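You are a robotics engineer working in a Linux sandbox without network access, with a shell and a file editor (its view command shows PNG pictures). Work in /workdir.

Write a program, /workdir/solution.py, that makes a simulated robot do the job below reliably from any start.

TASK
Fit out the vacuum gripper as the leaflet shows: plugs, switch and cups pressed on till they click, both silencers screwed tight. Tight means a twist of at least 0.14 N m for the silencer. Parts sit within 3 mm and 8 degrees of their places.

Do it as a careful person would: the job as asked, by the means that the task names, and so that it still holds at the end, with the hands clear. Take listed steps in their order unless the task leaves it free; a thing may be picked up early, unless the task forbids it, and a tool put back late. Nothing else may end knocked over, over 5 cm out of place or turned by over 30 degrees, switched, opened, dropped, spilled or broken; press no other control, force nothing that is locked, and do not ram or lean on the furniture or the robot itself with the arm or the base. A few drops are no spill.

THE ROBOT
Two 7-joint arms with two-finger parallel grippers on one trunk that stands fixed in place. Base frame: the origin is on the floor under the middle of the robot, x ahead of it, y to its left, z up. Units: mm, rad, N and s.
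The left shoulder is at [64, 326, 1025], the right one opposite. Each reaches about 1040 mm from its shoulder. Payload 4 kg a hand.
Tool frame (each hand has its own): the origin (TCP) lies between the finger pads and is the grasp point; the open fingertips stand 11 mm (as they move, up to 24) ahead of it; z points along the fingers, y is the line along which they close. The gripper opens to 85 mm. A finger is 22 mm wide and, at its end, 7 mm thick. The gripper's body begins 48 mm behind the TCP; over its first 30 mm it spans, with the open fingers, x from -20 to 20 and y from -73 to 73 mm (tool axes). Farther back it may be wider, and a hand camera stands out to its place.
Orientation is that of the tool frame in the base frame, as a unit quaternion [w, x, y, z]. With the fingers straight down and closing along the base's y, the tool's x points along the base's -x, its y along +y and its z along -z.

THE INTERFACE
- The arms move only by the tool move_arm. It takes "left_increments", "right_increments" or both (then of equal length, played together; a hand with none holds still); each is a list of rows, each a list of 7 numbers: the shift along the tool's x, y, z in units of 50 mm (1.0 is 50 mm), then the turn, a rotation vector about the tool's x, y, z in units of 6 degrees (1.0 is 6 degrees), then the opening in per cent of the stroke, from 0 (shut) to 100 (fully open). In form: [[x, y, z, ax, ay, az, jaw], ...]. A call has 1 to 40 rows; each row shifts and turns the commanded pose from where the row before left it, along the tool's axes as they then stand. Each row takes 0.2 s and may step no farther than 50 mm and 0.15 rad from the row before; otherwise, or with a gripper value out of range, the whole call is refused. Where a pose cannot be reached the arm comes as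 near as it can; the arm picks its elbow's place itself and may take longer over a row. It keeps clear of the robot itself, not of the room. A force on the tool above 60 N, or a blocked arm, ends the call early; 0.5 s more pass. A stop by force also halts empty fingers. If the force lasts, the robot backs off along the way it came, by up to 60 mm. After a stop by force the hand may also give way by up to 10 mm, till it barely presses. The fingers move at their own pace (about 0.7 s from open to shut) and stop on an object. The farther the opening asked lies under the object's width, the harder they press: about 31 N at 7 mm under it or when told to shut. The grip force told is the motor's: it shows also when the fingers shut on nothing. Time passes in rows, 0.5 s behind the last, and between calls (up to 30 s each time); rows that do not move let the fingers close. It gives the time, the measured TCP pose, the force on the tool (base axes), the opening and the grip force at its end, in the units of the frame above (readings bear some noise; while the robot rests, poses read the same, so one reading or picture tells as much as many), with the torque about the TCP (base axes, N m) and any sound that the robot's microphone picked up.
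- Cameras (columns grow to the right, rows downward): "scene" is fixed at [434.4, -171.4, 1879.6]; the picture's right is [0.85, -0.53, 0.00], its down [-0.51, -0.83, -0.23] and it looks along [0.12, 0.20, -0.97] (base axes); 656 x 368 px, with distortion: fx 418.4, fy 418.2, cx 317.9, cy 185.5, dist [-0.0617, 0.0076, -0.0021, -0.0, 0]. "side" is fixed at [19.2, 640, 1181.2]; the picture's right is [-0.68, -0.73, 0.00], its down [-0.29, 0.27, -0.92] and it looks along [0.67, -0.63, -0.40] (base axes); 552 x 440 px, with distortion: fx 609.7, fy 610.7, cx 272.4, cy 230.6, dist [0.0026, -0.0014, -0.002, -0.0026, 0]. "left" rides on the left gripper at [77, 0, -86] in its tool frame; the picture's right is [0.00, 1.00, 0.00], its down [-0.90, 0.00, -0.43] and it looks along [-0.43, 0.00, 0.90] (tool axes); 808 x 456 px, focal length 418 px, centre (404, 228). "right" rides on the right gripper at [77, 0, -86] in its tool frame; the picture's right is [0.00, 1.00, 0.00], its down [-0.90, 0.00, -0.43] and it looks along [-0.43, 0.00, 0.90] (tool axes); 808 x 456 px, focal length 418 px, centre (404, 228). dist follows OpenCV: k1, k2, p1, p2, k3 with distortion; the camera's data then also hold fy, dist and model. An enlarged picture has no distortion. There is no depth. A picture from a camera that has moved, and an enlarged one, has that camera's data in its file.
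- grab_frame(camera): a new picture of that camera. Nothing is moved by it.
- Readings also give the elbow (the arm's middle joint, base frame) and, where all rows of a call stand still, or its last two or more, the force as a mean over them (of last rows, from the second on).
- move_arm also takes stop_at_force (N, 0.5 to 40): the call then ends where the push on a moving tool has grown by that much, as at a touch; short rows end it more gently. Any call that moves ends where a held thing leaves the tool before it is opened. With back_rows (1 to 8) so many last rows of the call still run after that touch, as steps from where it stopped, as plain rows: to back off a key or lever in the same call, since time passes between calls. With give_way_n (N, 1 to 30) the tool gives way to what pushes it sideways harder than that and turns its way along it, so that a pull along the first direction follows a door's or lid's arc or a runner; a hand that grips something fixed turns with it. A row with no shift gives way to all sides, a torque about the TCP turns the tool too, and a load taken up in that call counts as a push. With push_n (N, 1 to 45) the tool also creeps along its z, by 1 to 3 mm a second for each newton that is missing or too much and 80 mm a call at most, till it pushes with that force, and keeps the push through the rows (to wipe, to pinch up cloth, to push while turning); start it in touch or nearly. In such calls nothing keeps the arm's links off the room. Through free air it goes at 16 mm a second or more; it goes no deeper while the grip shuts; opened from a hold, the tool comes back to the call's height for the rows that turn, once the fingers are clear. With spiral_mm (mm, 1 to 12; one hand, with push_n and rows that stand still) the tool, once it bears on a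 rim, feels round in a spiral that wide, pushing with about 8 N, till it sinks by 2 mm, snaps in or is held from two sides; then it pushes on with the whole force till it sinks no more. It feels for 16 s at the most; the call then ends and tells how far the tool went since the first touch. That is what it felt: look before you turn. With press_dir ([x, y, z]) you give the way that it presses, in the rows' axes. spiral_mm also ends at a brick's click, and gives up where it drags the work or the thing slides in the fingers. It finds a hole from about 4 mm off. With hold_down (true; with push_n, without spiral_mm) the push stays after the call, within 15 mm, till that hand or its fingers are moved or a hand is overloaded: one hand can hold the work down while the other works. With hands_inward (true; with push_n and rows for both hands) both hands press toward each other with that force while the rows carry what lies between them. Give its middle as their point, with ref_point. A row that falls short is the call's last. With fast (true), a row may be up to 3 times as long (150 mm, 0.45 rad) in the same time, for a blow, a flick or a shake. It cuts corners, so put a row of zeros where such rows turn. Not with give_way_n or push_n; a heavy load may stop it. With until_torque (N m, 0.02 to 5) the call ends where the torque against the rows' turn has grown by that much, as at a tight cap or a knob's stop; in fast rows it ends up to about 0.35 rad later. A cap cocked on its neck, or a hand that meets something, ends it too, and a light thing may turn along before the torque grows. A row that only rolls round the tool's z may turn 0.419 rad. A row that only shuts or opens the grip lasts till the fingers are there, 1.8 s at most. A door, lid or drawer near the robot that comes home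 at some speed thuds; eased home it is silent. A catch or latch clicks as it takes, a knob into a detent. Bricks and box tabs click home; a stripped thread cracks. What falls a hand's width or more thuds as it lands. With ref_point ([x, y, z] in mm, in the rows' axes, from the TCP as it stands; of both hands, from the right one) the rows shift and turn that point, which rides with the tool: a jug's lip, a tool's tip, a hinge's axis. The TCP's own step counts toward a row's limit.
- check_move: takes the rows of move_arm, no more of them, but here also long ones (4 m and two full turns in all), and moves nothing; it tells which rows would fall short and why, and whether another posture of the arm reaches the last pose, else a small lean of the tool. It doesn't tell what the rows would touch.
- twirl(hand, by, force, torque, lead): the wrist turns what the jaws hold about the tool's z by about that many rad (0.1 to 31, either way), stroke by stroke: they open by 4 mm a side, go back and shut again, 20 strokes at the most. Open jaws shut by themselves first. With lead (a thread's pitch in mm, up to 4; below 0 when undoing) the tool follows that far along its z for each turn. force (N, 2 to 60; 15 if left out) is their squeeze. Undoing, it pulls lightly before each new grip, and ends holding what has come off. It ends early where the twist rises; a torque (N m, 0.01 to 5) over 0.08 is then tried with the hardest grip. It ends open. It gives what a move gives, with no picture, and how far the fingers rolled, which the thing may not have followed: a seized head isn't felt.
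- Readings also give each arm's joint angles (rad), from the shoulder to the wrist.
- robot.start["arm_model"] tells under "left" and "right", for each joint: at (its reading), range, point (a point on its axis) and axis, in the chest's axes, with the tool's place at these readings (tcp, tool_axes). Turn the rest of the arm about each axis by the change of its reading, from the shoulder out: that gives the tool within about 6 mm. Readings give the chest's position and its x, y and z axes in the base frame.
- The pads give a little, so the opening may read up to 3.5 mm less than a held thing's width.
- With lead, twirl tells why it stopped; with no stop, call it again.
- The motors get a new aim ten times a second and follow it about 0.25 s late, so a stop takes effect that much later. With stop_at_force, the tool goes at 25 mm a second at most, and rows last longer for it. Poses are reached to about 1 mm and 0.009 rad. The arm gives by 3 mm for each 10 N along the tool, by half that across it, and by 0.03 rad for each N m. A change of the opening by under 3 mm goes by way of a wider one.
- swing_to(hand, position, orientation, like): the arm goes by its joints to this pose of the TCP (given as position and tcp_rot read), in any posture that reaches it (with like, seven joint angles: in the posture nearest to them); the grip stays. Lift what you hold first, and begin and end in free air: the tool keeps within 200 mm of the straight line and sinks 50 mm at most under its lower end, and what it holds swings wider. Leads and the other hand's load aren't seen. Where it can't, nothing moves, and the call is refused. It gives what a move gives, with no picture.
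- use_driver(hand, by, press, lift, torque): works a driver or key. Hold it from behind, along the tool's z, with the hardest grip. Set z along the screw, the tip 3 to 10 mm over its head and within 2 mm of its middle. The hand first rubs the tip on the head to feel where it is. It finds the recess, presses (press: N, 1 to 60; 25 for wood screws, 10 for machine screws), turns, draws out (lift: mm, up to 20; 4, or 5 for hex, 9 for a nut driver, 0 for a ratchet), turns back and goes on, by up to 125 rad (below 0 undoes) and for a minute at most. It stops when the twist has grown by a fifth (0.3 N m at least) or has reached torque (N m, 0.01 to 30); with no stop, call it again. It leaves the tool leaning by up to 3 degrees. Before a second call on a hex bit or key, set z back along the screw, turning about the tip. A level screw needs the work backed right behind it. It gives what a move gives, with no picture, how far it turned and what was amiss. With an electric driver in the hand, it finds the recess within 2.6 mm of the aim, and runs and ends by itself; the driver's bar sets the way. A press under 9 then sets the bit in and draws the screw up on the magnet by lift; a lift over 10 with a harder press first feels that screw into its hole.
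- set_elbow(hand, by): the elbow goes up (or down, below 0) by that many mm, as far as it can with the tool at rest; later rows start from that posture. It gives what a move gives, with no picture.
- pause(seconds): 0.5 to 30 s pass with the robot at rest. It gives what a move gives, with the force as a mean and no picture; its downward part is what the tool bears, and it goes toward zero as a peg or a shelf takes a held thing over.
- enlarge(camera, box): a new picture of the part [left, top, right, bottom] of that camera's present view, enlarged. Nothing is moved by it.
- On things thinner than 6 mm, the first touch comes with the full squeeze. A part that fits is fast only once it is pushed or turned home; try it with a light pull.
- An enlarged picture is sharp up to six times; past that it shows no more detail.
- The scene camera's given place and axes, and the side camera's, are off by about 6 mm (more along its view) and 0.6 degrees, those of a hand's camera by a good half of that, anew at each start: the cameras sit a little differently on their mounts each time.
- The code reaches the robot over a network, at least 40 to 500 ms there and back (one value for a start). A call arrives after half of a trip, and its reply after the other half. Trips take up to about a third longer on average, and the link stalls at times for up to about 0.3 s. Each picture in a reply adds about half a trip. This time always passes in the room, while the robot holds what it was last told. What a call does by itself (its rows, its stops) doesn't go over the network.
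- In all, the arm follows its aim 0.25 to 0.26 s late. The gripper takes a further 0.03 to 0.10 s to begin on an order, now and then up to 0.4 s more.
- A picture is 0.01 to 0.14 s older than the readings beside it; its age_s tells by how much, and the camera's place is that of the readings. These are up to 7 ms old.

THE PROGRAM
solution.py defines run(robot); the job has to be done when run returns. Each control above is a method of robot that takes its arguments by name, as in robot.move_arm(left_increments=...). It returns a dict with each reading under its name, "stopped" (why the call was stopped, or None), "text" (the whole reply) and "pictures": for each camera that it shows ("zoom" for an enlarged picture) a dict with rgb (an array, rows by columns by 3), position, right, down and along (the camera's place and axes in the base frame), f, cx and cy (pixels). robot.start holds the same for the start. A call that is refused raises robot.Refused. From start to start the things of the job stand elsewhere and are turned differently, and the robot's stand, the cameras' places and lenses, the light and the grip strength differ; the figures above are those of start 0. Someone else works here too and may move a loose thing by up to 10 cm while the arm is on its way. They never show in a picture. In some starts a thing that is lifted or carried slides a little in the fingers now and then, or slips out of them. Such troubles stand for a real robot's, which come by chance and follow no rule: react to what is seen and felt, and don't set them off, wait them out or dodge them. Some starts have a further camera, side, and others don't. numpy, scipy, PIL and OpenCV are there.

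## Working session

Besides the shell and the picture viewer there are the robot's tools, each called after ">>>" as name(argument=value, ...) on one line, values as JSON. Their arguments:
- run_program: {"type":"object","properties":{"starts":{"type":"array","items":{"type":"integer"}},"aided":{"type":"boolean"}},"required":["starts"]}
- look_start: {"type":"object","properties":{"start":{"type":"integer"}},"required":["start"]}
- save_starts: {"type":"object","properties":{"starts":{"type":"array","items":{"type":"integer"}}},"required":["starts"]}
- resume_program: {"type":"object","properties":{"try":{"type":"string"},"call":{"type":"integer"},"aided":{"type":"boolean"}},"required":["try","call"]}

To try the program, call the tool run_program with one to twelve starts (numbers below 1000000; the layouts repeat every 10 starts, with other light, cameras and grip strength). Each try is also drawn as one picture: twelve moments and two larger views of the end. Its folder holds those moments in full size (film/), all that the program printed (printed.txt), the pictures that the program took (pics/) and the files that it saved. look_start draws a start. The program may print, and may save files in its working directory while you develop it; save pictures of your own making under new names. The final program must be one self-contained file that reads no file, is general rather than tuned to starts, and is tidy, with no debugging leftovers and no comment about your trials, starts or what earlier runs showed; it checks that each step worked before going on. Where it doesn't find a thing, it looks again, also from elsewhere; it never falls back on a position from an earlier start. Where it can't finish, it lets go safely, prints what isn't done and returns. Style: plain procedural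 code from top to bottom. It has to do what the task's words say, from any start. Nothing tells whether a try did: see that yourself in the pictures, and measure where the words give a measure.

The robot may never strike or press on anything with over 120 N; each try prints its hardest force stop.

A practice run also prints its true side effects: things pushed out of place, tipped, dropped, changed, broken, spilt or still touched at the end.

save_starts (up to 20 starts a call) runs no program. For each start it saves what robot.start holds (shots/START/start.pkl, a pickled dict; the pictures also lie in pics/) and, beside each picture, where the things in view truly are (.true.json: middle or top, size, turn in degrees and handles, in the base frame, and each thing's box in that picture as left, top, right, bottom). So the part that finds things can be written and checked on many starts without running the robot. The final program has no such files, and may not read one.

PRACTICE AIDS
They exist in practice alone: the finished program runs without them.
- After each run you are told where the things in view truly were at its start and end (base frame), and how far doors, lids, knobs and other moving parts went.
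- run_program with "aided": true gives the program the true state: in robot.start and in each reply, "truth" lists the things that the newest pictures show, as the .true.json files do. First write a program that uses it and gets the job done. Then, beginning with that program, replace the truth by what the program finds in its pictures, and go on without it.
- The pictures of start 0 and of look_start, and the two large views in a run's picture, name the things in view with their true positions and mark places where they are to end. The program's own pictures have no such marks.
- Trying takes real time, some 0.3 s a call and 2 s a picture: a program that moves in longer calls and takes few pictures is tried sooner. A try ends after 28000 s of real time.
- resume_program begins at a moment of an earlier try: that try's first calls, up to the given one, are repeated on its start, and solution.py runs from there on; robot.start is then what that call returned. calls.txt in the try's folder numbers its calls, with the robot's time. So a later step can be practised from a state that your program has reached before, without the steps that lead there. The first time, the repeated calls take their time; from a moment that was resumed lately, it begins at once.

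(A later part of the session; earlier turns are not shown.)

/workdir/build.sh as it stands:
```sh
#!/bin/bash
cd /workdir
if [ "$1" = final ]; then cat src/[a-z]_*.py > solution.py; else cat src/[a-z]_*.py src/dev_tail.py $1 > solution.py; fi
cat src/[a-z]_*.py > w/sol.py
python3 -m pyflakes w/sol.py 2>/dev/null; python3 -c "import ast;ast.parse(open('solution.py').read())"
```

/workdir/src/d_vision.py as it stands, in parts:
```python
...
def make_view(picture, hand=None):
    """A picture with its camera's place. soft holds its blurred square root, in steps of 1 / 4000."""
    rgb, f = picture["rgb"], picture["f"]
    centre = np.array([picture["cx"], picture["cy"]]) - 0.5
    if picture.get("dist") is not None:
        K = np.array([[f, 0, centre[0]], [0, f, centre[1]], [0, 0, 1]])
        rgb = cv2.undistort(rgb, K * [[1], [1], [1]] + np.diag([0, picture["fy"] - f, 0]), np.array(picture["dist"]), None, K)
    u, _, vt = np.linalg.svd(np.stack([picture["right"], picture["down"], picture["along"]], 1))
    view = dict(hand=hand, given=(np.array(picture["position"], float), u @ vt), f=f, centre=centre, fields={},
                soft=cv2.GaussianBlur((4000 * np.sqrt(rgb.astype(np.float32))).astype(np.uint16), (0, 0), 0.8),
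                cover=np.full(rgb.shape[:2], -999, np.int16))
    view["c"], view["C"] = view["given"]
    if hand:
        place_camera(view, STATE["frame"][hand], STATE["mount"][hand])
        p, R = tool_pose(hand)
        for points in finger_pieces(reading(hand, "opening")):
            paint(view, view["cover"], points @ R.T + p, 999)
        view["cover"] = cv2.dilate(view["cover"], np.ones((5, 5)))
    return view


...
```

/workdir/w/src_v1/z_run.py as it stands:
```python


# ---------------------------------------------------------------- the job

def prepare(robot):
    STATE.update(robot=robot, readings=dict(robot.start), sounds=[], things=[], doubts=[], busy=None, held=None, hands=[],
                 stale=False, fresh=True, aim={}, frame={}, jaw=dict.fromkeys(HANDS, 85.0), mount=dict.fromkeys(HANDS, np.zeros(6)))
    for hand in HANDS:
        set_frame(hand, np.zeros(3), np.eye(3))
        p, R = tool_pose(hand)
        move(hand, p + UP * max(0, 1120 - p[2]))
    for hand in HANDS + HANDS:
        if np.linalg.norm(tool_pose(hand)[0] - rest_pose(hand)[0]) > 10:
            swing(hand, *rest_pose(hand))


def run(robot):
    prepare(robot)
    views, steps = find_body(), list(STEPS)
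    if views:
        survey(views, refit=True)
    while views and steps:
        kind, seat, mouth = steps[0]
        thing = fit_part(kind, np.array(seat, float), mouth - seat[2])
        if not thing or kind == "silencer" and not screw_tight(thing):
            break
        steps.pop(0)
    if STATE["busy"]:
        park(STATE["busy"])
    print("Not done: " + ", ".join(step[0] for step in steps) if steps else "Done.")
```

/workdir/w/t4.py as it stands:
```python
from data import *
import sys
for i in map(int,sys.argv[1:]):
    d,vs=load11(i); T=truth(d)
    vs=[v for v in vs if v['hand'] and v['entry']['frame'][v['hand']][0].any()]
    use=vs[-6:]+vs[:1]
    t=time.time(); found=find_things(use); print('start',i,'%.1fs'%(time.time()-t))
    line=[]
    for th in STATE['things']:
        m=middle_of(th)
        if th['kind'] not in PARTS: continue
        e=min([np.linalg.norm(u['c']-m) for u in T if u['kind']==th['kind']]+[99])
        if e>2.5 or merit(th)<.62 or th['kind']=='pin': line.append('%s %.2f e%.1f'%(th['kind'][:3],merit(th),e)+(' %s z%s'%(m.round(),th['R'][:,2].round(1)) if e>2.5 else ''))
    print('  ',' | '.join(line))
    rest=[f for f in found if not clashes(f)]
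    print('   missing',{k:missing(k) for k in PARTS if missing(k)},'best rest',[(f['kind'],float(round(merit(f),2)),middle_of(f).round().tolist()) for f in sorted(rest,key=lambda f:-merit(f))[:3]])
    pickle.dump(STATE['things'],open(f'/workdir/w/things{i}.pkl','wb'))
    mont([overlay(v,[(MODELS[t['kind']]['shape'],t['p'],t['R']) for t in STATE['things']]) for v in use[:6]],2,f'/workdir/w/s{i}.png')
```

```bash
cd /workdir && cat src/f_things.py src/g_plan.py
```

```text
# ---------------------------------------------------------------- finding the loose things

def new_thing(kind, p, R, score=1.0):
    return dict(kind=kind, p=p, R=R, score=score, sight=2.0, mounted=False, in_seat=False)


def middle_of(thing):
    return thing["p"] + thing["R"] @ MODELS[thing["kind"]]["middle"]


def loose_parts():
    return [thing for thing in STATE["things"] if thing["kind"] in PARTS and not thing["in_seat"]]


def hiding_solids():
    """What may hide a loose part: the higher furniture, the body with what is on it, the nests and the leaflet."""
    furniture = [block(*limits) for limits in FURNITURE if TABLE < limits[5] < 300]
    return furniture + MODELS["body"]["solids"] + solids_of([t for t in STATE["things"] if t["kind"] not in PARTS or t["in_seat"]])


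def ground(points):
    """The height of what lies under these points: the table, a nest or the body."""
    z = np.full(points.shape[:-1], TABLE)
    for nest in STATE["things"]:
        if nest["kind"] in NESTS:
            z[(np.abs((points - nest["p"]) @ nest["R"])[..., :2] < [57, 54.5]).all(-1)] = NEST_TOP
    z[(np.abs(points[..., :2]) < [124, 74]).all(-1)] = 0
    return z


def resting_ways(kind):
    """The ways in which a part can rest, upright first."""
    if kind == "switch":
        return [np.eye(3), rot_x(np.pi / 2), rot_x(-np.pi / 2), rot_y(np.pi / 2), rot_y(-np.pi / 2), rot_x(np.pi)]
    lying = rot_y(1.32 if kind == "cup" else np.pi / 2)
    return [np.eye(3), lying] + ([rot_x(np.pi)] if kind in ("plug", "silencer", "cup") else [])


def resting_place(kind, R, middle, level):
    """Where the foot of a part is, if it rests at that level with its middle over that point."""
    model = MODELS[kind]
    return np.r_[(middle - R @ model["middle"])[:2], level - (model["points"] @ R[2]).min()]


def headings(kind, R, step=15):
    round_from_above = kind != "switch" and abs(R[2, 2]) > 0.9
    return [R] if round_from_above else [rot_z(a) @ R for a in np.radians(np.arange(0, 360, step))]


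def backed(score, sight):
    """A score, lowered where less than two full views back it."""
    return score * np.sqrt(np.minimum(sight / 2, 1))


def merit(thing):
    """How well a find is borne out. Shiny pins show poorly, most parts stand upright, and a closer look may have failed there."""
    standing = thing["R"][2, 2] > 0.9
    failures = sum(other["kind"] == thing["kind"] and np.linalg.norm(middle_of(other) - middle_of(thing)) < 8 for other in STATE["missed"])
    return backed(thing["score"], thing["sight"]) + standing * (0.15 if thing["kind"] == "pin" else 0.06) - 0.08 * failures


def refined(thing, views, reaches=(4, 3, 2, 2), slack=3.0):
    """The thing with its pose fitted to the views. Edges that run on beyond a lying pin's ends count against it."""
    kind, middle = thing["kind"], middle_of(thing)
    tilt = 0.02 if kind != "switch" and abs(thing["R"][2, 2]) < 0.9 else 1e-4

    def arrange(x):
        R = rot(x[3:]) @ thing["R"]
        return middle + x[:3] - R @ MODELS[kind]["middle"], R

    turn = 0.1 if len(headings(kind, thing["R"])) > 1 or kind not in PARTS else 1e-4
    p, R = arrange(fit_edges(MODELS[kind]["shape"], views, arrange, [slack, slack, 0.01, tilt, tilt, turn], reaches)[0])
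    score, sight = scores(kind, views, p, R, np.outer((0, -30, 30), R[:, 2]))
    runs_on = max(0, score[1:].mean() - 0.4 * score[0]) if kind == "pin" and tilt > 0.01 else 0
    return dict(thing, p=p, R=R, score=score[0] - runs_on, sight=sight[0])


def stays(thing, views):
    """Whether nothing in these views speaks against a thing's known place."""
    score, sight = scores(thing["kind"], views, thing["p"], thing["R"], square_grid(4, 1))
    return sight.mean() < (0.7 if thing["kind"] in PARTS else 0.3) or score.max() > 0.35 * thing["score"]


def find_stand(kind, views, around, half, turns):
    """The leaflet or a nest, somewhere round its usual place on the table."""
    shifts, trials = square_grid(half, 4), []
    rough = [shrunk(view, 3) for view in best_views(views, np.array([*around, TABLE]), 4, shifts + [*around, TABLE])]
    for R in map(rot_z, np.radians(turns)):
        score, sight = scores(kind, rough, np.array([*around, TABLE]), R, shifts)
        score *= np.sqrt(sight)
        trials.append((score.max(), shifts[score.argmax()] + [*around, TABLE], R))
    best = sorted(trials, key=lambda trial: -trial[0])[:3]
    found = [refined(refined(new_thing(kind, p, R), rough, (3, 2, 2), 10), views) for _, p, R in best]
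    return max(found, key=lambda thing: thing["score"])


def table_grid(step):
    x0, x1, y0, y1 = TABLE_AREA
    x, y = np.meshgrid(np.arange(x0, x1, step), np.arange(y0, y1, step))
    return np.dstack([x, y, np.zeros_like(x)]).astype(float)


def peaks(values, least, size):
    """Rows and columns of the peaks that stand out most from their surroundings."""
    relief = values - 0.6 * cv2.GaussianBlur(values, (0, 0), size)
    found, chosen = np.argwhere((relief >= cv2.dilate(relief, np.ones((size, size)))) & (values > least)), []
    for cell in found[np.argsort(-relief[tuple(found.T)])]:
        if len(chosen) < 16 and all(np.abs(cell - other).max() > size / 2 for other in chosen):
            chosen.append(cell)
    return chosen


def agreement(views, fields, points):
    """The mean of the fields at these points, over the views that show them."""
    total, sight = np.zeros(points.shape[:-1]), np.zeros(points.shape[:-1])
    for view, field in zip(views, fields):
        pixels = project(view, points)
        seen = look_up(view["cover"], pixels, 999.0) < points[..., 2] + 1
        total += seen * unpacked(look_up(field, pixels))
        sight += seen
    return total / np.maximum(sight, 1)


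def colour_seeds(kind, way, views):
    """Places where the views agree on the part's main colour, if it rests this way."""
    model, colour, grid = MODELS[kind], PARTS[kind]["colour"], table_grid(2.5)
    heights = [(part["points"] @ way[2]).mean() for part in model["shape"] if part["colour"] == colour]
    grid[..., 2] = ground(grid) + heights[-1] - (model["points"] @ way[2]).min()
    agree = agreement(views, [colour_field(view, colour) for view in views], grid)
    return [grid[r, c] for r, c in peaks(cv2.GaussianBlur(agree, (0, 0), np.ptp(model["points"][:, 0]) / 9), 0.28, 9)]


def edge_seeds(kind, way, views):
    """Places where the views show the outline of a colourless part, if it rests this way."""
    grid, rough = table_grid(2.5), [shrunk(view, 1.5) for view in views]
    grid[..., 2] = ground(grid)
    core = grid + UP * (0.8 * np.ptp(MODELS[kind]["points"] @ way[2]))
    busy = agreement(rough, (packed(cv2.GaussianBlur(np.linalg.norm(unpacked(edge_field(view)), axis=2), (0, 0), 2.5)) for view in rough), core)
    best, solids = np.zeros(grid.shape[:2]), obstacles(*(thing for thing in STATE["things"] if thing["kind"] in NESTS))
    for r, c in itertools.product(*(range(0, size, 32) for size in best.shape)):
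        cells = np.argwhere(busy[r:r + 32, c:c + 32] > (0.33 if kind == "pin" else 0.15)) + [r, c]
        cells = tuple(cells[distances(grid[tuple(cells.T)] + 6 * UP, solids).min(0) > 3.5].T)
        if len(cells[0]):
            tile = grid[cells]
            at, near = tile.mean(0), best_views(rough, tile.mean(0), 4, tile)
            for R in headings(kind, way, 20):
                if R[1, 2] > -1e-6:
                    score, sight = scores(kind, near, resting_place(kind, R, at, at[2]), R, tile - at)
                    best[cells] = np.maximum(best[cells], backed(score, sight))
    return [grid[r, c] for r, c in peaks(best, 0.25, 9)]


def best_views(views, at, count, points=None):
    """The nearest views that show something of these points."""
    points = at + square_grid(10, 10) + 12 * UP if points is None else points + 12 * UP
    return sorted((view for view in views if in_sight(view, points).mean() > 0.12), key=lambda view: np.linalg.norm(view["c"] - at))[:count]


def part_near(kind, way, views, at, half):
    """The best pose for a part that rests this way near a point."""
    views, trials = best_views(views, at, 5), []
    rough, shifts = [shrunk(view, max(1, view["f"] / np.linalg.norm(view["c"] - at) / 0.7)) for view in views[:3]], square_grid(half, 2)
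    for R, level in itertools.product(headings(kind, way), np.unique(ground(at + square_grid(8, 8)))):
        p = resting_place(kind, R, at, level)
        score = scores(kind, rough, p, R, shifts)[0] * (ground(at + shifts) == level)
        trials.append(new_thing(kind, p + shifts[score.argmax()], R, score.max()))
    trials.sort(key=lambda thing: -thing["score"])
    best = best_fit([thing for thing in trials[:4] if thing["score"] > trials[0]["score"] - 0.12], views)
    while kind == "pin" and way[2, 2] < 0.9 and best["score"] > 0.33:
        before, turned = best, [rot_z(a + b) @ best["R"] for a in (0, np.pi) for b in (0, 0.15, -0.15)]
        best = best_fit([dict(best, p=middle_of(best) + R @ (along * UP - MODELS[kind]["middle"]), R=R)
                         for R in turned for along in (0, 5, -5, 10, -10)], views)
        if best["score"] < before["score"] + 0.03:
            break
    return best


def best_fit(trials, views):
    return max((refined(thing, views) for thing in trials), key=lambda thing: thing["score"] - 0.2 * clashes(thing))


def clashes(thing):
    """Whether a part would claim room that is taken. It may stand in a nest's collar; a pin upright on the body is a post."""
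    if thing["kind"] == "pin" and thing["R"][2, 2] > 0.9 and thing["p"][2] > -1:
        return True
    core = MODELS[thing["kind"]]["middle"] * np.linspace(0.3, 1.7, 5)[:, None]
    taken = [solid for solid in obstacles() if np.linalg.norm(solid[0] - thing["p"] - 6 * UP) > 2.5]
    return gap(np.c_[core @ thing["R"].T + thing["p"], np.full(5, 2.5)], taken) < 0


def missing(kind):
    return sum(step[0] == kind for step in STEPS) - sum(thing["kind"] == kind for thing in STATE["things"])


def find_parts(views):
    """Add the loose parts that these views show to the known things: clear upright ones first, then the rest."""
    views, found = [behind(view, hiding_solids()) for view in views], []

    def search(kinds, upright, seeds_of):
        clear = [behind(view, solids_of(loose_parts())) for view in views]
        for kind in filter(missing, kinds):
            for way in resting_ways(kind)[:1] if upright else resting_ways(kind)[1:]:
                trials = [part_near(kind, way, clear, seed, 8 if upright else 12) for seed in seeds_of(kind, way, clear)]
                if way[2, 2] < -0.9:
                    trials += [part_near(kind, np.eye(3), clear, middle_of(thing), 4) for thing in trials if thing["score"] > 0.25]
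                found.extend(trials)

    def accept(least):
        for thing in sorted(found, key=lambda thing: -merit(thing)):
            if merit(thing) > least and missing(thing["kind"]) and not clashes(thing):
                STATE["things"].append(thing)

    for kinds, seeds_of in ((("cup", "plug", "cartridge", "switch"), colour_seeds), (("silencer", "sleeve"), colour_seeds),
                            (("silencer", "sleeve", "pin"), edge_seeds)):
        for upright in (True, False):
            search(kinds, upright, seeds_of)
            accept(SURE)
    accept(0.33)
    return found


def find_things(views):
    """Forget where the loose things were, and find them in these views."""
    known = {thing["kind"]: thing for thing in STATE["things"]}
    STATE["things"] = [thing for thing in STATE["things"] if thing["in_seat"]]
    clear = [behind(view, hiding_solids()) for view in views]
    for kind, (around, half, turns) in STANDS.items():
        thing = known.get(kind)
        if not (thing and thing["score"] > 0.55 and stays(thing, clear)):
            thing = find_stand(kind, clear, around, half, turns)
        if thing["score"] > 0.3:
            STATE["things"].append(thing)
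    return find_parts(views)


def survey(views, refit=False):
    """Look over the whole table and find the loose things; from further places if some are missing or doubtful."""
    views = list(views)
    for places in VIEWPOINTS:
        for eye, target in places:
            hand = aim_camera(STATE["hands"], np.array([*target, TABLE]), np.array(eye, float))
            if hand:
                views.append(take_view(hand))
        for hand in STATE["hands"] if refit else ():
            fit_frame(hand, [view for view in views if view["hand"] == hand], (4, 3, 2, 2))
        find_things(views)
        if not any(map(missing, PARTS)) and all(merit(thing) > SURE for thing in loose_parts()):
            break


# ---------------------------------------------------------------- planning grips

def grips(kind, crosswise=False):
    """Ways to hold a part, best first; crosswise ones only serve to turn it. hold is the part's pose in the tool frame."""
    zones, leans = PARTS[kind]["grips"][:1], (0, 10, -10, 20, -20, 30, -30, -34, 38, -38, 45, -45, 52)
    if crosswise:
        zones, leans = PARTS[kind]["grips"], (90, -90, 70, -70, 110, -110, 135, -135, 145, -145, 180)
    found = []
    for (low, high, middle, across), quarter, lean in itertools.product(zones, range(4 if kind == "switch" else 1), leans):
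        width = 42 if quarter % 2 else across
        R, tip, balls = tool_axes(quarter * np.pi / 2, np.radians(lean)).T, fingertip(width), hand_balls(width + 3)
        for aside, depth in itertools.product((0, -4, 4, -8, 8), (2, 4, 6, 9, 12, 15)):
            p = np.array([aside, 0, tip - depth]) - middle * R[:, 2]
            axis = p + np.outer(np.arange(low, high, 0.5), R[:, 2])
            contact = ((np.abs(axis[:, 0]) < 11) & (axis[:, 2] < tip)).sum() / 2
            if contact >= 8.5 and (kind != "cup" or depth >= 6) and gap(balls, placed(MODELS[kind]["solids"], p, R)) > 0:
                cost = abs(abs(lean) - 90) / 20 + 0.2 * max(0, 9 - depth) if crosswise else abs(lean) / (20 if lean > 0 else 14)
                cost += 0.15 * max(0, 21 - contact) + 0.012 * aside ** 2 + 0.3 * (quarter % 2)
                found.append(dict(cost=cost, family=(quarter, lean), hold=(p, R), width=width))
    return sorted(found + (end_grips(kind) if crosswise else []), key=lambda grip: grip["cost"])


def end_grips(kind):
    """Ways to hold a lying round part by its two ends."""
    length, found = 2 * MODELS[kind]["middle"][2], []
    for sign, aside, depth in itertools.product((1, -1), (0, -4, 4, -6, 6), (3, 5, 8)) if kind not in ("switch", "cup") else ():
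        R = rot_x(sign * np.pi / 2)
        p = np.array([aside, 0, fingertip(length) - depth]) - R[:, 2] * length / 2
        found.append(dict(cost=5 + 0.03 * aside ** 2 - 0.2 * depth, family=("ends", sign), hold=(p, R), width=length))
    return found


def tool_for(p, R, hold):
    """The tool's pose that puts a part, held so, at this pose."""
    axes = R @ hold[1].T
    return p - axes @ hold[0], axes


def easiest_turns(hand, kind, p, R, hold):
    """The part's poses that look alike, with what they cost the arm, easiest first."""
    alike = [R] if kind == "switch" else [R @ rot_z(a) for a in np.radians(np.arange(0, 360, 15))]
    options = []
    for axes in alike:
        sideways, down = abs(axes[2] @ hold[1][1]), -axes[2] @ hold[1][2]
        if sideways < 0.55 and down > 0.5:
            options.append((strain(hand, *tool_for(p, axes, hold)) + 10 * max(0, 0.65 - down) + 12 * max(0, sideways - 0.13), axes))
    return sorted((option for option in options if np.isfinite(option[0])), key=lambda option: option[0])


def ways_out(hand, p, R, balls):
    """Ways from a pose up to cruising height, each a cost and a list of poses: straight up, slanting, or round the shoulder."""
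    rise = max(CRUISE - moved_balls(balls, p, R)[:, 2].min(), 15)
    yield 0, [(p + rise * UP, R)]
    if -0.99 < R[2, 2] < -0.5 and p[2] < 0:
        for direction in (unit(UP - R[:, 2]), -R[:, 2]):
            yield 0.3, [(p + rise * direction / direction[2], R)]
        for via, aside in itertools.product((p - 50 * R[:, 2], p - 20 * R[:, 2]), (0, 0.25, -0.25)):
            raised = (rise + p[2] - via[2]) / np.linalg.norm((via - shoulder_in_cell(hand))[:2])
            yield 0.6, [(via, R), arm_places(hand, joints(hand, via, R) + [aside, -raised, 0, 0, 0, 0])[1:]]


def room_along(hand, way, balls, load, solids):
    """The hand's least room on a way through these poses; minus infinity where it is too tight, for the hand or its load."""
    least, near = 99.0, solids[distances(way[0][0][None], solids)[:, 0] < 170]
    for (p, R), (end, end_axes), spare in zip(way, way[1:], (-1.5, 5)):
        if np.isinf(strain(hand, end, end_axes)):
            return -np.inf
        for share in np.linspace(0, 1, 9) ** 1.6:
            at, axes = p + share * (end - p), rot(share * rotvec(end_axes @ R.T)) @ R
            least = min(least, clearance(hand, at, axes, balls, solids))
            if least < least_room() or np.abs(end - p)[:2].max() > 1 and gap(moved_balls(load, at, axes), near) < spare:
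                return -np.inf
    return least


def best_access(hand, kind, p, turns, grip, solids, bound=np.inf):
    """The cheapest way for the hand to be at a part's place with this grip, and to get there and away."""
    best, load = None, load_balls(kind, grip["hold"])
    shut, opened = hand_balls(grip["width"]), {play: hand_balls(grip["width"] + play) for play in (12, 6)}
    for effort, axes in turns:
        if effort >= bound:
            break
        at, R = tool_for(p, axes, grip["hold"])
        room_shut = min(clearance(hand, at, R, shut, solids), 5)
        if room_shut < least_room() or effort + 0.5 * (5 - room_shut) >= bound:
            continue
        for play, balls in opened.items():
            if clearance(hand, at, R, balls, solids) < least_room():
                continue
            for cost, way in ways_out(hand, at, R, np.vstack([balls, load])):
                cost += effort + (play < 12) * 0.8
                if cost + 0.5 * (5 - room_shut) < bound:
                    room = room_along(hand, [(at, R)] + way, balls, load, solids)
                    cost += 0.5 * (5 - min(room, room_shut))
                    if cost < bound:
                        bound, best = cost, dict(cost=cost, p=at, R=R, way=way, opening=grip["width"] + play, part_axes=axes)
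    return best


def plan_transfer(thing, goals, bound=np.inf, crosswise=False, ignored=()):
    """The cheapest hand and grip that take a part from where it is to one of the goals (place and axes)."""
    kind, solids, best, turns = thing["kind"], obstacles(thing, *ignored), None, {}
    for grip, hand in itertools.product(grips(kind, crosswise), STATE["hands"]):
        key = (hand, grip["family"])
        if key not in turns:
            turns[key] = [easiest_turns(hand, kind, p, R, grip["hold"]) for p, R in [(thing["p"], thing["R"])] + goals]
        here, *there = turns[key]
        if not here or not any(there):
            continue
        cost = grip["cost"] + 0.7 * (hand != STATE["busy"])
        easiest = min(options[0][0] for options in there if options)
        pick = best_access(hand, kind, thing["p"], here, grip, solids, bound - cost - easiest - 0.1)
        for goal, options in zip(goals, there) if pick else ():
            place = best_access(hand, kind, goal[0], options, grip, solids, bound - cost - pick["cost"] - 0.1)
            if place:
                bound = cost + pick["cost"] + place["cost"]
                best = dict(cost=bound, thing=thing, hand=hand, grip=grip, pick=pick, goal=goal)
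    return best


def free_spots(thing, distance, count):
    """Roomy places on the table, about that far from the shoulders, where a part can be set down; each with the arm's bearing."""
    points = np.array([(x, y, TABLE + 12) for x in range(-320, 421, 20) for y in range(-160, 141, 20)], float)
    room = distances(points, obstacles(thing)[1:]).min(0)
    shoulders = [shoulder_in_cell(hand) for hand in STATE["hands"]]
    away = np.max([np.linalg.norm((points - at)[:, :2], axis=1) for at in shoulders], 0)
    cost = np.abs(away - distance) / 8 - np.minimum(room, 75) + np.abs(points[:, 0]) / 15
    cost += 99 * (np.linalg.norm((points - thing["p"])[:, :2], axis=1) < 90) + 99 * (room < 30)
    spots = []
    for point in points[np.argsort(cost)]:
        if len(spots) < count and all(np.linalg.norm(point - spot) > 80 for spot, _ in spots):
            outward = point - min(shoulders, key=lambda at: np.linalg.norm(at - point))
            spots.append((point, np.arctan2(outward[1], outward[0])))
    return spots


def upright_goals(thing):
    """Poses in which a part stands free on the table."""
    kind = thing["kind"]
    turns = np.radians(np.arange(0, 360, 45 if kind == "switch" else 360))
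    return [(resting_place(kind, R, spot, TABLE), R) for spot, bearing in free_spots(thing, 560, 3) for R in map(rot_z, bearing + turns)]


def lying_ways(kind):
    return [way for way in resting_ways(kind) if abs(way[2, 2]) < 0.9]


def lying_goals(thing):
    """Poses in which a part lies on the table with its top toward the arm, so that a slanting grip can stand it up."""
    kind, onward = thing["kind"], upright_goals(thing)
    for (spot, bearing), turn, way in itertools.product(free_spots(thing, 620, 10), (0, 0.6, -0.6), lying_ways(kind)):
        R = rot_z(bearing + turn + np.pi - np.arctan2(way[1, 2], way[0, 2])) @ way
        p = resting_place(kind, R, spot, TABLE)
        if plan_transfer(dict(thing, p=p, R=R), onward, 9, ignored=[thing]):
            yield p, R


def resting_goals(thing, ways, above=0):
    """Poses in which a part rests in one of these ways, turned anyhow, at free places on the table or just above them."""
    turned = [rot_z(a) @ way for way in ways for a in np.radians(np.arange(0, 360, 30))]
    return [(resting_place(thing["kind"], R, spot, TABLE + above), R) for spot, _ in free_spots(thing, 600, 3) for R in turned]


def plan_staging(thing, ignored=()):
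    """A plan that brings a part a step nearer to standing in a free place: upside down, lying anyhow, lying ready, upright."""
    if thing["R"][2, 2] < -0.9:
        choices = [resting_goals(thing, lying_ways(thing["kind"]), above) for above in (0, 6)] + [resting_goals(thing, [thing["R"]])]
    else:
        plan = plan_transfer(thing, upright_goals(thing), ignored=ignored)
        if plan or thing["R"][2, 2] > 0.9:
            return plan
        choices = itertools.chain(([goal] for goal in itertools.islice(lying_goals(thing), 6)), [resting_goals(thing, [thing["R"]])])
    return next(filter(None, (plan_transfer(thing, goals, crosswise=True, ignored=ignored) for goals in choices)), None)


def plan_step(kind, seat):
    """What to do next to get a part of this kind to its seat: take it there, restage it, or clear a neighbour away."""
    candidates = [thing for thing in STATE["things"] if thing["in_seat"] and not thing["mounted"]]
    candidates = candidates or sorted((t for t in loose_parts() if t["kind"] == kind), key=lambda t: np.linalg.norm(t["p"] - seat))
    best = None
    for thing in candidates:
        best = plan_transfer(thing, [(seat, np.eye(3))], best["cost"] - 1 if best else 13) or best
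    if best:
        return dict(best, to_seat=True)
    for plan in filter(None, map(plan_staging, candidates)):
        return dict(plan, to_seat=False)
    for thing in candidates:
        others = sorted((other for other in loose_parts() if other is not thing), key=lambda other: np.linalg.norm(other["p"] - thing["p"]))
        near = [other for other in others if np.linalg.norm(other["p"] - thing["p"]) < 120]
        if near and plan_staging(thing, near):
            for plan in filter(None, map(plan_staging, near)):
                return dict(plan, to_seat=False)
    return None


def plan_somehow(kind, seat):
    """The next step for this seat; with less room for the hand if the table was just looked over and nothing else is left."""
    for allowance in (0, 3.5, 7) if STATE["fresh"] else (0,):
        STATE["allowance"] = allowance
        plan = plan_step(kind, seat)
        if plan:
            return plan
    return None


def plan_strokes(thing):
    """The hand, grip and range of turns (from the first, clockwise) for screwing a silencer down."""
    solids, best, step = obstacles(thing), None, np.radians(10)
    for grip, hand in itertools.product(grips("silencer"), STATE["hands"]):
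        if abs((grip["hold"][0] + 35 * grip["hold"][1][:, 2])[0]) > 1 or best and grip["cost"] > best["cost"]:
            continue
        balls = np.vstack([hand_balls(grip["width"]), hand_balls(grip["width"] + 10)])
        poses = [tool_for(thing["p"] - 2 * UP, rot_z(-k * step), grip["hold"]) for k in range(36)]
        efforts = np.array([strain(hand, p, R) + (0 if clearance(hand, p, R, balls, solids) > 3 else np.inf) for p, R in poses])
        for first, count in itertools.product(range(36), range(5, 23, 2)):
            cost = grip["cost"] + 0.5 * efforts.take(range(first - 1, first + count + 2), mode="wrap").max() + 25 / count
            cost += 0.7 * (hand != STATE["busy"])
            if cost < (best["cost"] if best else np.inf):
                way = next(ways_out(hand, *poses[first], balls))[1]
                if room_along(hand, [poses[first]] + way, balls, balls[:0], solids) > 0:
                    best = dict(cost=cost, hand=hand, grip=grip, first=-first * step, sweep=count * step, way=way)
    return best
```

```bash
cd /workdir && cat src/h_work.py src/z_run.py
```

```text
# ---------------------------------------------------------------- taking a part

def forget(thing):
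    """A part isn't where it was thought to be: the table has to be looked over anew."""
    STATE["things"] = [other for other in STATE["things"] if other is not thing]
    STATE["stale"] = True
    if STATE["held"] is thing:
        STATE["held"] = None


def among_others(view, thing):
    """The view, knowing what else may hide this thing."""
    others = [other for other in STATE["things"] if other is not thing and other is not STATE["held"]]
    furniture = [block(*limits) for limits in FURNITURE if TABLE < limits[5] < 300]
    near = [other for other in others if other["kind"] in PARTS and np.linalg.norm(other["p"] - thing["p"]) < 120]
    return behind(view, furniture + MODELS["body"]["solids"] + solids_of(near + [other for other in others if other["kind"] in NESTS]))


def neighbours_stay(view, thing):
    """Whether the other loose things round this one still stand where they were."""
    return all(stays(other, [among_others(view, other)]) for other in STATE["things"] if other is not thing and not other["in_seat"]
               and np.linalg.norm(other["p"] - thing["p"]) < (180 if other["kind"] in PARTS else 400))


def turned_round(view, kind, p, R):
    """Whether this is a switch whose lettering shows at the other end of its display."""
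    ends = np.array([(square_grid(3, 0.5) + [x, 0, 36]) @ R.T + p for x in (8, -8)])
    if kind != "switch" or R[:, 2] @ unit(view["c"] - ends.mean((0, 1))) < 0.25 or in_sight(view, ends).mean() < 0.9:
        return False
    lettered, blank = look_up(view["soft"], project(view, ends)).mean((1, 2))
    return blank > lettered + 1200


def found_again(view, thing, must_show):
    """Correct a loose part's pose from a view; a lying one may turn out to point the other way. False if it isn't there."""
    view, kind = among_others(view, thing), thing["kind"]
    if scores(kind, [view], thing["p"], thing["R"])[1][0] < 0.3 and not must_show:
        return True
    rough, shifts = shrunk(view, max(1, view["f"] / np.linalg.norm(view["c"] - thing["p"]) / 1.5)), square_grid(9, 1)

    def fitted(turn):
        trials = []
        for a in (0, 0.08, -0.08, 0.16, -0.16, 0.28, -0.28) if len(headings(kind, thing["R"])) > 1 else (0,):
            R = rot_z(turn + a) @ thing["R"]
            p = middle_of(thing) - R @ MODELS[kind]["middle"]
            score = scores(kind, [rough], p, R, shifts)[0] - 0.005 * np.linalg.norm(shifts, axis=1)
            trials.append(refined(dict(thing, p=p + shifts[score.argmax()], R=R), [view], (6, 4, 3, 2)))
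        return max(trials, key=lambda trial: trial["score"])

    seen = fitted(0)
    sideways_on = abs(thing["R"][:, 2] @ unit(view["c"] - middle_of(thing))) < 0.7
    if abs(thing["R"][2, 2]) < 0.9 and kind != "sleeve" and sideways_on:
        reverse = fitted(np.pi)
        seen = reverse if reverse["score"] > seen["score"] + 0.01 and min(reverse["sight"], seen["sight"]) > 0.8 else seen
    if seen["score"] < 0.25 or seen["sight"] < 0.2:
        STATE["missed"].append(thing)
        return False
    thing.update(p=seen["p"], R=seen["R"] @ rot_z(np.pi * turned_round(view, kind, seen["p"], seen["R"])))
    return True


def leave(hand, way):
    """Take the hand out along the part of this way that lies above it."""
    STATE["aim"][hand] = (tool_pose(hand)[0], STATE["aim"][hand][1])
    return follow(hand, [pose for pose in way if pose[0][2] > tool_pose(hand)[0][2]], step=15)


def reach_for(plan):
    """Bring the open fingers round a part, looking at it twice on the way. True if they are there."""
    hand, thing, grip, access = plan["hand"], plan["thing"], plan["grip"], plan["pick"]
    way, spin, balls = access["way"], thing["R"].T @ access["part_axes"], hand_balls(access["opening"])
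    outward = unit(way[0][0] - access["p"])
    height = (MODELS[thing["kind"]]["points"] @ thing["R"][2]).max() + thing["p"][2]
    lowest = moved_balls(balls, access["p"], access["R"])[:, 2].min()
    above = outward * min((height + 6 - lowest) / outward[2], np.linalg.norm(way[0][0] - access["p"]))
    for close in (False, True):
        view = take_view(hand, middle_of(thing), 110) if close else take_view(hand)
        if not (found_again(view, thing, close) and (close or STATE["fresh"] or neighbours_stay(view, thing))):
            STATE["doubts"].append(view)
            STATE["stale"] = True
            return False
        p, R = tool_for(thing["p"], thing["R"] @ spin, grip["hold"])
        if np.linalg.norm(rotvec(R @ access["R"].T)) > 0.6:
            return False
        if np.linalg.norm(p - access["p"]) > 2.5 and clearance(hand, p, R, balls, obstacles(thing)) < least_room() - 0.7:
            return False
        if not close and not follow(hand, way[-2::-1] + [(p + above, R)], stop_at_force=8):
            STATE["stale"] = True
            return False
    settle(hand, p + above, R, 1.2)
    if move(hand, p, R, step=4, stop_at_force=8):
        settle(hand, p, R, 1.5)
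    STATE["stale"] = np.linalg.norm(tool_pose(hand)[0] - p) > 3
    return not STATE["stale"]


def pick(plan):
    """Take a part as planned, and lift it. True if the hand holds it."""
    hand, thing, grip, access = plan["hand"], plan["thing"], plan["grip"], plan["pick"]
    spin = thing["R"].T @ access["part_axes"]
    set_jaw(hand, access["opening"])
    if not travel(hand, *access["way"][-1]):
        STATE["stale"] = True
        return False
    if not reach_for(plan):
        leave(hand, access["way"])
        return False
    STATE.update(fresh=False, doubts=[])
    if abs(set_jaw(hand, 0) - grip["width"]) < 3.5:
        p, R = tool_pose(hand)
        pivot = rotvec(R.T @ thing["R"] @ spin @ grip["hold"][1].T)[1]
        foot = (thing["p"] - p) @ R * [1, 0, 1] + grip["hold"][0] * [0, 1, 0]
        thing.update(hold=(foot, rot_y(pivot) @ grip["hold"][1]), width=grip["width"], in_seat=False)
        STATE["held"] = thing
        note_edges(hand, look_at_held(hand))
        lifted = leave(hand, [(at + p - access["p"], axes) for at, axes in access["way"]])
        if lifted or not holding(hand):
            return still_held(hand)
    set_jaw(hand, access["opening"])
    leave(hand, access["way"])
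    STATE["missed"].append(thing)
    forget(thing)
    return False


def still_held(hand):
    """Whether the part is still in the fingers; if not, the hand opens and rises."""
    if holding(hand):
        return True
    if STATE["held"]:
        forget(STATE["held"])
        p, R = tool_pose(hand)
        if p[0] < 280:
            leave(hand, [(np.r_[p[:2], CRUISE + 30], R)])
        set_jaw(hand, 40)
    return False


def held_pose(hand, hold):
    p, R = tool_pose(hand)
    return p + R @ hold[0], R @ hold[1]


def look_at_held(hand):
    call("pause", seconds=0.5)
    return take_view(hand, held_pose(hand, STATE["held"]["hold"])[0] + 5 * UP, 100)


def note_edges(hand, view):
    """Remember the clearest edges on the held part: their points in the camera's axes, and their normals in the picture."""
    held, rough = STATE["held"], shrunk(view, 1.5)
    if turned_round(view, held["kind"], *held_pose(hand, held["hold"])):
        held["hold"] = (held["hold"][0], held["hold"][1] @ rot_z(np.pi))
    (p, R), shape = held_pose(hand, held["hold"]), MODELS[held["kind"]]["shape"]
    layers, low, _ = draw_shape(rough, shape, p, R)
    layers = cv2.dilate(layers, np.ones((3, 3)))
    pixels = np.argwhere(layers >= 0)[:, ::-1] + low
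    depths = np.array([(R @ part["points"].mean(0) + p - view["c"]) @ view["C"][:, 2] - 6 for part in shape])[layers[layers >= 0]]
    points = np.c_[(pixels - rough["centre"]) / rough["f"], np.ones(len(pixels))] * depths[:, None]
    edges = unpacked(edge_field(rough))[pixels[:, 1], pixels[:, 0]] * (rough["cover"][pixels[:, 1], pixels[:, 0], None] < 999)
    strength, angle = np.linalg.norm(edges, axis=1), np.arctan2(edges[:, 1], edges[:, 0]) / 2
    order = np.argsort(-strength)[:(strength > 0.3).sum()]
    order = order[np.sort(np.unique(pixels[order] // 3, axis=0, return_index=True)[1])]
    chosen = np.r_[order[np.abs(angle[order]) > 0.7][:55], order[np.abs(angle[order]) <= 0.7][:35]]
    held["edges"] = points[chosen], np.c_[np.cos(angle[chosen]), np.sin(angle[chosen])]


def check_hold(hand, view):
    """See whether the held part has slid up or down in the fingers since its edges were noted, and correct its hold."""
    held = STATE["held"]
    (points, normals), rises = held["edges"], np.arange(-18, 10, 0.25)
    if len(points) < 20:
        return
    score, seen = edges_along(shrunk(view, 1.5), points @ view["C"].T + view["c"], normals, np.outer(rises, UP))
    score *= np.sqrt(seen)
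    if score.max() > max(score[np.abs(rises) < 0.8].max() + 0.15, 0.45):
        rise = rises[score.argmax()] * UP
        held.update(hold=(held["hold"][0] + rise @ tool_pose(hand)[1], held["hold"][1]), edges=(points + rise @ view["C"], normals))


def body_shift(view, in_front):
    """How far the body seems to lie from its place in this view."""
    view = behind(view, solids_of(in_front + [thing for thing in STATE["things"] if thing["mounted"]]))
    x, _ = fit_edges(MODELS["body"]["shape"], [view], lambda x: (np.r_[x, 0], np.eye(3)), [1.5, 1.5], (9, 6, 4, 3, 2))
    return np.r_[x, 0]


def bring(hand, goal, hover):
    """Carry the held part to that height over a pose, and see there how it sits. Gives the way of access and the view."""
    held = STATE["held"]
    for _ in range(3):
        turns = easiest_turns(hand, held["kind"], *goal, held["hold"])
        access = best_access(hand, held["kind"], goal[0], turns, held, obstacles())
        if not access or not travel(hand, *access["way"][-1]) or not still_held(hand):
            break
        outward = unit(access["way"][0][0] - access["p"])
        follow(hand, access["way"][-2::-1] + [(access["p"] + outward * hover / outward[2], access["R"])], stop_at_force=5)
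        if not still_held(hand):
            break
        view = look_at_held(hand)
        check_hold(hand, view)
        p, R = tool_for(goal[0], access["part_axes"], held["hold"])
        lower = np.r_[(p - access["p"])[:2], min(0, p[2] - access["p"][2])]
        if np.linalg.norm(lower) < 2 and np.linalg.norm(rotvec(R @ access["R"].T)) < 0.06:
            return dict(access, p=p, R=R), view
        leave(hand, access["way"])
    still_held(hand)
    return None, None


# ---------------------------------------------------------------- putting a part down or in

def ease_off(hand):
    """Give way till the tool bears next to nothing."""
    for _ in range(4):
        push = force(hand)
        if np.linalg.norm(push) < 2.5:
            break
        nudge(hand, push / [5, 5, 3.5])


def let_go(hand, opening):
    ease_off(hand)
    set_jaw(hand, opening)
    STATE["held"] = None


def set_down(hand, goals):
    """Set the held part down on the table, in the first of these poses that the hand can reach."""
    thing = STATE["held"]
    for goal in goals:
        access, _ = bring(hand, goal, 20)
        if not STATE["held"]:
            return
        if access:
            if move(hand, access["p"] + 4 * UP, access["R"], step=4, stop_at_force=4):
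                move(hand, access["p"] - 8 * UP, step=0.8, stop_at_force=2.5)
            if still_held(hand):
                p, R = held_pose(hand, thing["hold"])
                let_go(hand, access["opening"])
                thing.update(p=np.r_[p[:2], resting_place(thing["kind"], goal[1], p, TABLE)[2]], R=access["part_axes"])
                leave(hand, access["way"])
            return
    for spot, bearing in free_spots(thing, 560, 12):
        if np.isfinite(strain(hand, spot, tool_axes(bearing, 0))) and travel(hand, spot + 170 * UP, tool_axes(bearing, 0)):
            move(hand, spot, step=4, stop_at_force=4)
            break
    let_go(hand, thing["width"] + 14)
    nudge(hand, UP * max(0, CRUISE + 30 - tool_pose(hand)[0][2]))
    forget(thing)


def clicked():
    """Whether the last click heard was that of a part going home."""
    clicks = [sound for sound in STATE["sounds"] if "snap" in sound or "click" in sound or "pop" in sound]
    return bool(clicks) and "pop" not in clicks[-1]


def entered(height, depth):
    return height < depth - min(5, depth / 2)


def press_down(hand, p, depth):
    """Press the held part down its seat in small steps, giving way sideways. Gives the tool's height over p."""
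    part, free = PARTS[STATE["held"]["kind"]], 0
    for _ in range(40):
        push, height = force(hand), tool_pose(hand)[0][2] - p[2]
        most = 3 if not part["clicks"] and abs(height) < 1.5 else part["press"] if entered(height, depth) else min(part["press"], 9)
        if clicked() or not holding(hand) or height < -8 or push[2] > most:
            break
        free = free + 1 if np.linalg.norm(push) < 2.5 else 0
        if free > 2 and height > 4:
            nudge(hand, -height * UP, step=1.5, stop_at_force=4)
            free = 0
        else:
            nudge(hand, np.r_[push[:2] / 10 * (np.linalg.norm(push[:2]) > 2), -2.2 if 4 < push[2] < most - 8 else -1.2])
    return tool_pose(hand)[0][2] - p[2]


def caught(hand):
    """Whether a seat holds the held part from both sides: then the hand can't follow a shift to and fro."""
    side, places = STATE["aim"][hand][1][:, 1], []
    for shift in (3 * side + UP, -6 * side, 3 * side - UP):
        nudge(hand, shift)
        places.append(tool_pose(hand)[0] @ side)
    return places[0] - places[1] < 3.5


def press_home(hand, p, R, depth):
    """Lower the held part into its seat, which is that deep, till the tool is at p. Gives "home", "part way" or None.

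    A part that should click, but wasn't heard to, is tried with a light pull.
    """
    clicks = PARTS[STATE["held"]["kind"]]["clicks"]
    STATE["sounds"] = []
    if move(hand, p + (depth + 3) * UP, R, step=3, stop_at_force=5):
        settle(hand, p + (depth + 3) * UP, R, 0.6)
        move(hand, p, step=1.5, stop_at_force=4)
    for feel_round in (True, False):
        height = press_down(hand, p, depth)
        if not holding(hand):
            break
        if clicked() if clicks else abs(height) < 1.5:
            return "home"
        ease_off(hand)
        if not clicks and abs(height) < 3.5 or entered(height, depth) and caught(hand):
            return "home" if clicks and abs(height) < 1.5 and not nudge(hand, 4 * UP, step=0.5, stop_at_force=6) else "part way"
        if feel_round:
            play(hand, [row(hand)] * 2, push_n=8, spiral_mm=4, press_dir=(-R[2]).tolist())
            STATE["aim"][hand] = (tool_pose(hand)[0], R)
    return None


def seat_held(hand, seat, depth):
    """Get the held part into its seat. Gives the way of access, and how far the part went."""
    thing = STATE["held"]
    for _ in range(2):
        access, view = bring(hand, (seat, np.eye(3)), depth + PARTS[thing["kind"]].get("hover", 12))
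        if not access:
            break
        p, R = held_pose(hand, thing["hold"])
        p, R = tool_for(seat + body_shift(view, [dict(thing, p=p, R=R)]), access["part_axes"], thing["hold"])
        reached = press_home(hand, p, R, depth)
        if reached:
            return access, reached
        ease_off(hand)
        leave(hand, access["way"])
        if not still_held(hand):
            break
    return None, None


def height_in_seat(hand, kind, seat, depth):
    """How high over its seat a part of this kind is seen to sit there; None if there is none."""
    thing = new_thing(kind, seat, np.eye(3))
    view = take_view(hand, seat + 20 * UP, 120)
    rises = np.arange(-2.5, depth + 1, 0.5)
    shift = body_shift(view, [thing])
    beside = [other for other in STATE["things"] if other["mounted"] and np.linalg.norm((other["p"] - seat)[:2]) > 1]
    view = behind(view, MODELS["body"]["solids"] + solids_of(beside))
    score, _ = scores(kind, [view], seat + shift, np.eye(3), np.outer(rises, UP))
    return rises[score.argmax()] if score.max() > 0.3 else None


def note_in_seat(hand, kind, seat, depth):
    """Look for a part in this seat. Gives it, if there is one, and adds it to the known things."""
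    rise = height_in_seat(hand, kind, seat, depth)
    if rise is None:
        return None
    STATE["things"].append(dict(new_thing(kind, seat + max(rise, 0) * UP, np.eye(3)), in_seat=True))
    return STATE["things"][-1]


def mount(hand, seat, depth):
    """Put the held part in its seat, let go, and look at it. Gives it, if it is home; else it may be left loose in the seat."""
    kind = STATE["held"]["kind"]
    access, reached = seat_held(hand, seat, depth)
    if not reached:
        return None
    forget(STATE["held"])
    let_go(hand, access["opening"])
    nudge(hand, 30 * UP, step=8)
    thing = note_in_seat(hand, kind, seat, depth)
    leave(hand, access["way"])
    STATE["stale"] = not thing
    if thing and thing["p"][2] - seat[2] < (5 if reached == "home" else 0 if PARTS[kind]["clicks"] else 2.6):
        thing.update(p=seat, mounted=True)
        return thing
    return None


def look_anew(kind, seat, depth, seat_tried):
    """Find all loose things again; one may have stayed in the seat."""
    STATE["things"] = [thing for thing in STATE["things"] if thing["mounted"] or not thing["in_seat"]]
    hand = seat_tried and aim_camera(STATE["hands"], seat, seat + [0, -110, 200])
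    if hand:
        note_in_seat(hand, kind, seat, depth)
    survey(STATE["doubts"])
    STATE.update(stale=False, fresh=True)


def fit_part(kind, seat, depth):
    """Get a part of this kind into its seat. Gives it, or None."""
    seat_tried = False
    for _ in range(12):
        if STATE["stale"]:
            look_anew(kind, seat, depth, seat_tried)
        plan = plan_somehow(kind, seat)
        if not plan:
            doubtful = [thing for thing in loose_parts() if thing["kind"] == kind and merit(thing) < SURE]
            if STATE["fresh"] and not doubtful:
                return None
            STATE["missed"] += 2 * doubtful
            STATE["stale"] = True
        elif pick(plan):
            seat_tried |= plan["to_seat"]
            thing = plan["to_seat"] and mount(plan["hand"], seat, depth)
            if thing:
                return thing
            if STATE["held"]:
                set_down(plan["hand"], itertools.chain([] if plan["to_seat"] else [plan["goal"]], upright_goals(STATE["held"])))
    return None


# ---------------------------------------------------------------- screwing

def twist(hand, centre):
    """The torque against a clockwise turn about the upright through centre."""
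    torque = STATE["frame"][hand][1].T @ reading(hand, "wrist_torque")
    return (torque + np.cross(tool_pose(hand)[0] - centre, force(hand)) / 1000)[2]


def turn_about(hand, centre, angle, lead=0.0, **options):
    """Turn the hand about the upright through centre, rising by lead for each full turn. True if nothing stopped it."""
    p, R = STATE["aim"][hand]
    rows = []
    for a in np.linspace(0, angle, 1 + int(np.ceil(abs(angle) / 0.135)))[1:]:
        rows += rows_to(hand, centre + rot_z(a) @ (p - centre) + UP * lead * a / (2 * np.pi), rot_z(a) @ R)
    return play(hand, rows + [row(hand)], **options)


def turn_till_tight(plan, centre):
    """Turn the silencer at centre stroke by stroke, and in small steps once the twist rises. True if it got tight."""
    hand, grip = plan["hand"], plan["grip"]
    turned, small_steps, firm_steps = 0.0, 0, 0
    for _ in range(30):
        p, R = tool_for(centre - UP * min(THREAD, PITCH * turned / (2 * np.pi)), rot_z(plan["first"]), grip["hold"])
        if turned > 45 or not move(hand, p, R, step=4, stop_at_force=10):
            return False
        settle(hand, p, R, 1.0)
        if abs(set_jaw(hand, 0) - grip["width"]) > 3.5:
            return False
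        angle = 0.0
        for _ in range(60):
            if small_steps:
                small_steps -= 1
                turn_about(hand, centre, -0.035)
            elif not turn_about(hand, centre, angle - plan["sweep"], PITCH, until_torque=0.11):
                small_steps = 24
            load = twist(hand, centre)
            firm_steps += load > FIRM
            if load > TIGHT or firm_steps > 8:
                return True
            small_steps = max(small_steps, 8 * (load > 0.1))
            angle = (0.5 - rotvec(STATE["aim"][hand][1] @ R.T)[2]) % (2 * np.pi) - 0.5
            if angle > plan["sweep"] - 0.05:
                break
        turned += angle
        set_jaw(hand, grip["width"] + 10)
        turn_about(hand, centre, angle)
    return False


def screw_tight(thing):
    """Screw a silencer down. True if it is tight, and is seen to have sunk by its thread."""
    plan = plan_strokes(thing)
    if not plan:
        return False
    hand, seat = plan["hand"], thing["p"]
    set_jaw(hand, plan["grip"]["width"] + 10)
    if not travel(hand, *plan["way"][-1]):
        return False
    p, R = tool_for(seat, rot_z(plan["first"]), plan["grip"]["hold"])
    move(hand, p + 25 * UP, R, stop_at_force=8)
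    tight = turn_till_tight(plan, seat + body_shift(take_view(hand, seat + 20 * UP, 120), []))
    set_jaw(hand, plan["grip"]["width"] + 10)
    p, R = tool_pose(hand)
    leave(hand, [(p + 30 * UP, R)])
    thing["p"] = seat - THREAD * UP
    rise = height_in_seat(hand, "silencer", thing["p"], THREAD + 3)
    leave(hand, [(np.r_[p[:2], plan["way"][-1][0][2]], R)])
    return tight and (rise is None or rise < THREAD - 1.2)


# ---------------------------------------------------------------- the job

def clear_the_view():
    """Raise both hands to their resting places."""
    for hand in HANDS:
        set_frame(hand, np.zeros(3), np.eye(3))
        p, R = tool_pose(hand)
        move(hand, p + UP * max(0, 1120 - p[2]))
    for hand in HANDS + HANDS:
        if np.linalg.norm(tool_pose(hand)[0] - rest_pose(hand)[0]) > 10:
            swing(hand, *rest_pose(hand))


def work(steps):
    """Take the steps in order, striking each off when it is done."""
    while steps:
        kind, seat, mouth = steps[0]
        thing = fit_part(kind, np.array(seat, float), mouth - seat[2])
        if not thing or kind == "silencer" and not screw_tight(thing):
            return
        steps.pop(0)


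def do_job(steps):
    clear_the_view()
    views = find_body()
    if views:
        survey(views, refit=True)
        work(steps)


def wind_up():
    """Put down what is still held, and take the hand out of the way."""
    hand = STATE["busy"]
    if STATE["held"]:
        set_down(hand, upright_goals(STATE["held"]))
    elif hand and tool_pose(hand)[0][2] < CRUISE:
        set_jaw(hand, min(reading(hand, "opening") + 10, 85))
        nudge(hand, UP * (CRUISE - tool_pose(hand)[0][2]), step=8, stop_at_force=10)
    if hand:
        park(hand)


def run(robot):
    STATE.update(robot=robot, readings=dict(robot.start), sounds=[], things=[], doubts=[], missed=[], busy=None, held=None, hands=[],
                 allowance=0, stale=False, fresh=True, aim={}, frame={}, jaw=dict.fromkeys(HANDS, 85.0), mount=dict.fromkeys(HANDS, np.zeros(6)))
    steps = list(STEPS)
    for stage in (lambda: do_job(steps), wind_up):
        try:
            stage()
        except Exception as error:
            print("Had to break off:", repr(error))
    print("Not done: " + ", ".join(step[0] for step in steps) if steps else "Done.")
```

```bash
cd /workdir && sed -i 's/K \* \[\[1\], \[1\], \[1\]\] + np.diag/K + np.diag/' src/d_vision.py && cp -r src w/src_v6 && ./build.sh final && wc solution.py && cd w && time timeout 280 python3 t4.py 9 2>&1 | tail -5; grep -n "#" ../solution.py | head -50
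```

```text
 1972 12461 94706 solution.py
start 9 17.9s
   swi 0.70 e99.0 [ 349. -116.  -32.] z[ 0. -0.  1.] | sle 0.62 e1.4 | pin 0.53 e1.4 | pin 0.48 e1.4
   missing {} best rest [('pin', 0.45, [-127.0, 46.0, -44.0]), ('pin', 0.42, [-257.0, -88.0, -38.0]), ('pin', 0.41, [67.0, 82.0, -44.0])]
18:# The room's fixed furniture: x, y and z limits, and the radius of its upright edges.
28:# Round features of the body: x, y, radius, height, radius of the bore's mouth, colour.
36:# The parts; heights count from a part's foot. grips: where the fingers can hold it (from and to which height, round which
37:# one, and how wide it is there); only the first serves to seat it. press: the most force for that. A turned part has
38:# sections (a colour and pairs of height and radius) and marks (colour, height and radius of a round spot on one of its ends).
58:# Hues in degrees, with their spread, in the plane of log(red / green) and log(blue / green).
61:# The silencers' thread: its pitch and length. They are turned till the twist is TIGHT, or has long been FIRM (N m).
65:# Between places, all that the hand carries keeps above this height.
68:# The merit from which a find counts as sure.
71:# The leaflet's steps in order: the part, where its foot belongs, and the height at which it meets its seat.
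81:# Rounds of places for the hand camera, each with the point of the table that it looks at.
89:# The two loose storage plates: x, y and radius of their collars.
96:# Where the leaflet and the plates are looked for: round which point, how far from it, and at which turns (degrees).
100:# The arm: upper arm, forearm, wrist to TCP; and the hand camera in the tool frame.
106:# What the program knows at run time.
110:# ---------------------------------------------------------------- geometry
246:# ---------------------------------------------------------------- the hand's shape
293:# ---------------------------------------------------------------- readings and moves
402:# ---------------------------------------------------------------- reach and clearance
529:# ---------------------------------------------------------------- pictures
831:# ---------------------------------------------------------------- finding the body
972:# ---------------------------------------------------------------- finding the loose things
1222:# ---------------------------------------------------------------- planning grips
1446:# ---------------------------------------------------------------- taking a part
1656:# ---------------------------------------------------------------- putting a part down or in
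1850:# ---------------------------------------------------------------- screwing
1920:# ---------------------------------------------------------------- the job
real	0m18.719s
user	0m19.686s
sys	0m0.687s
```

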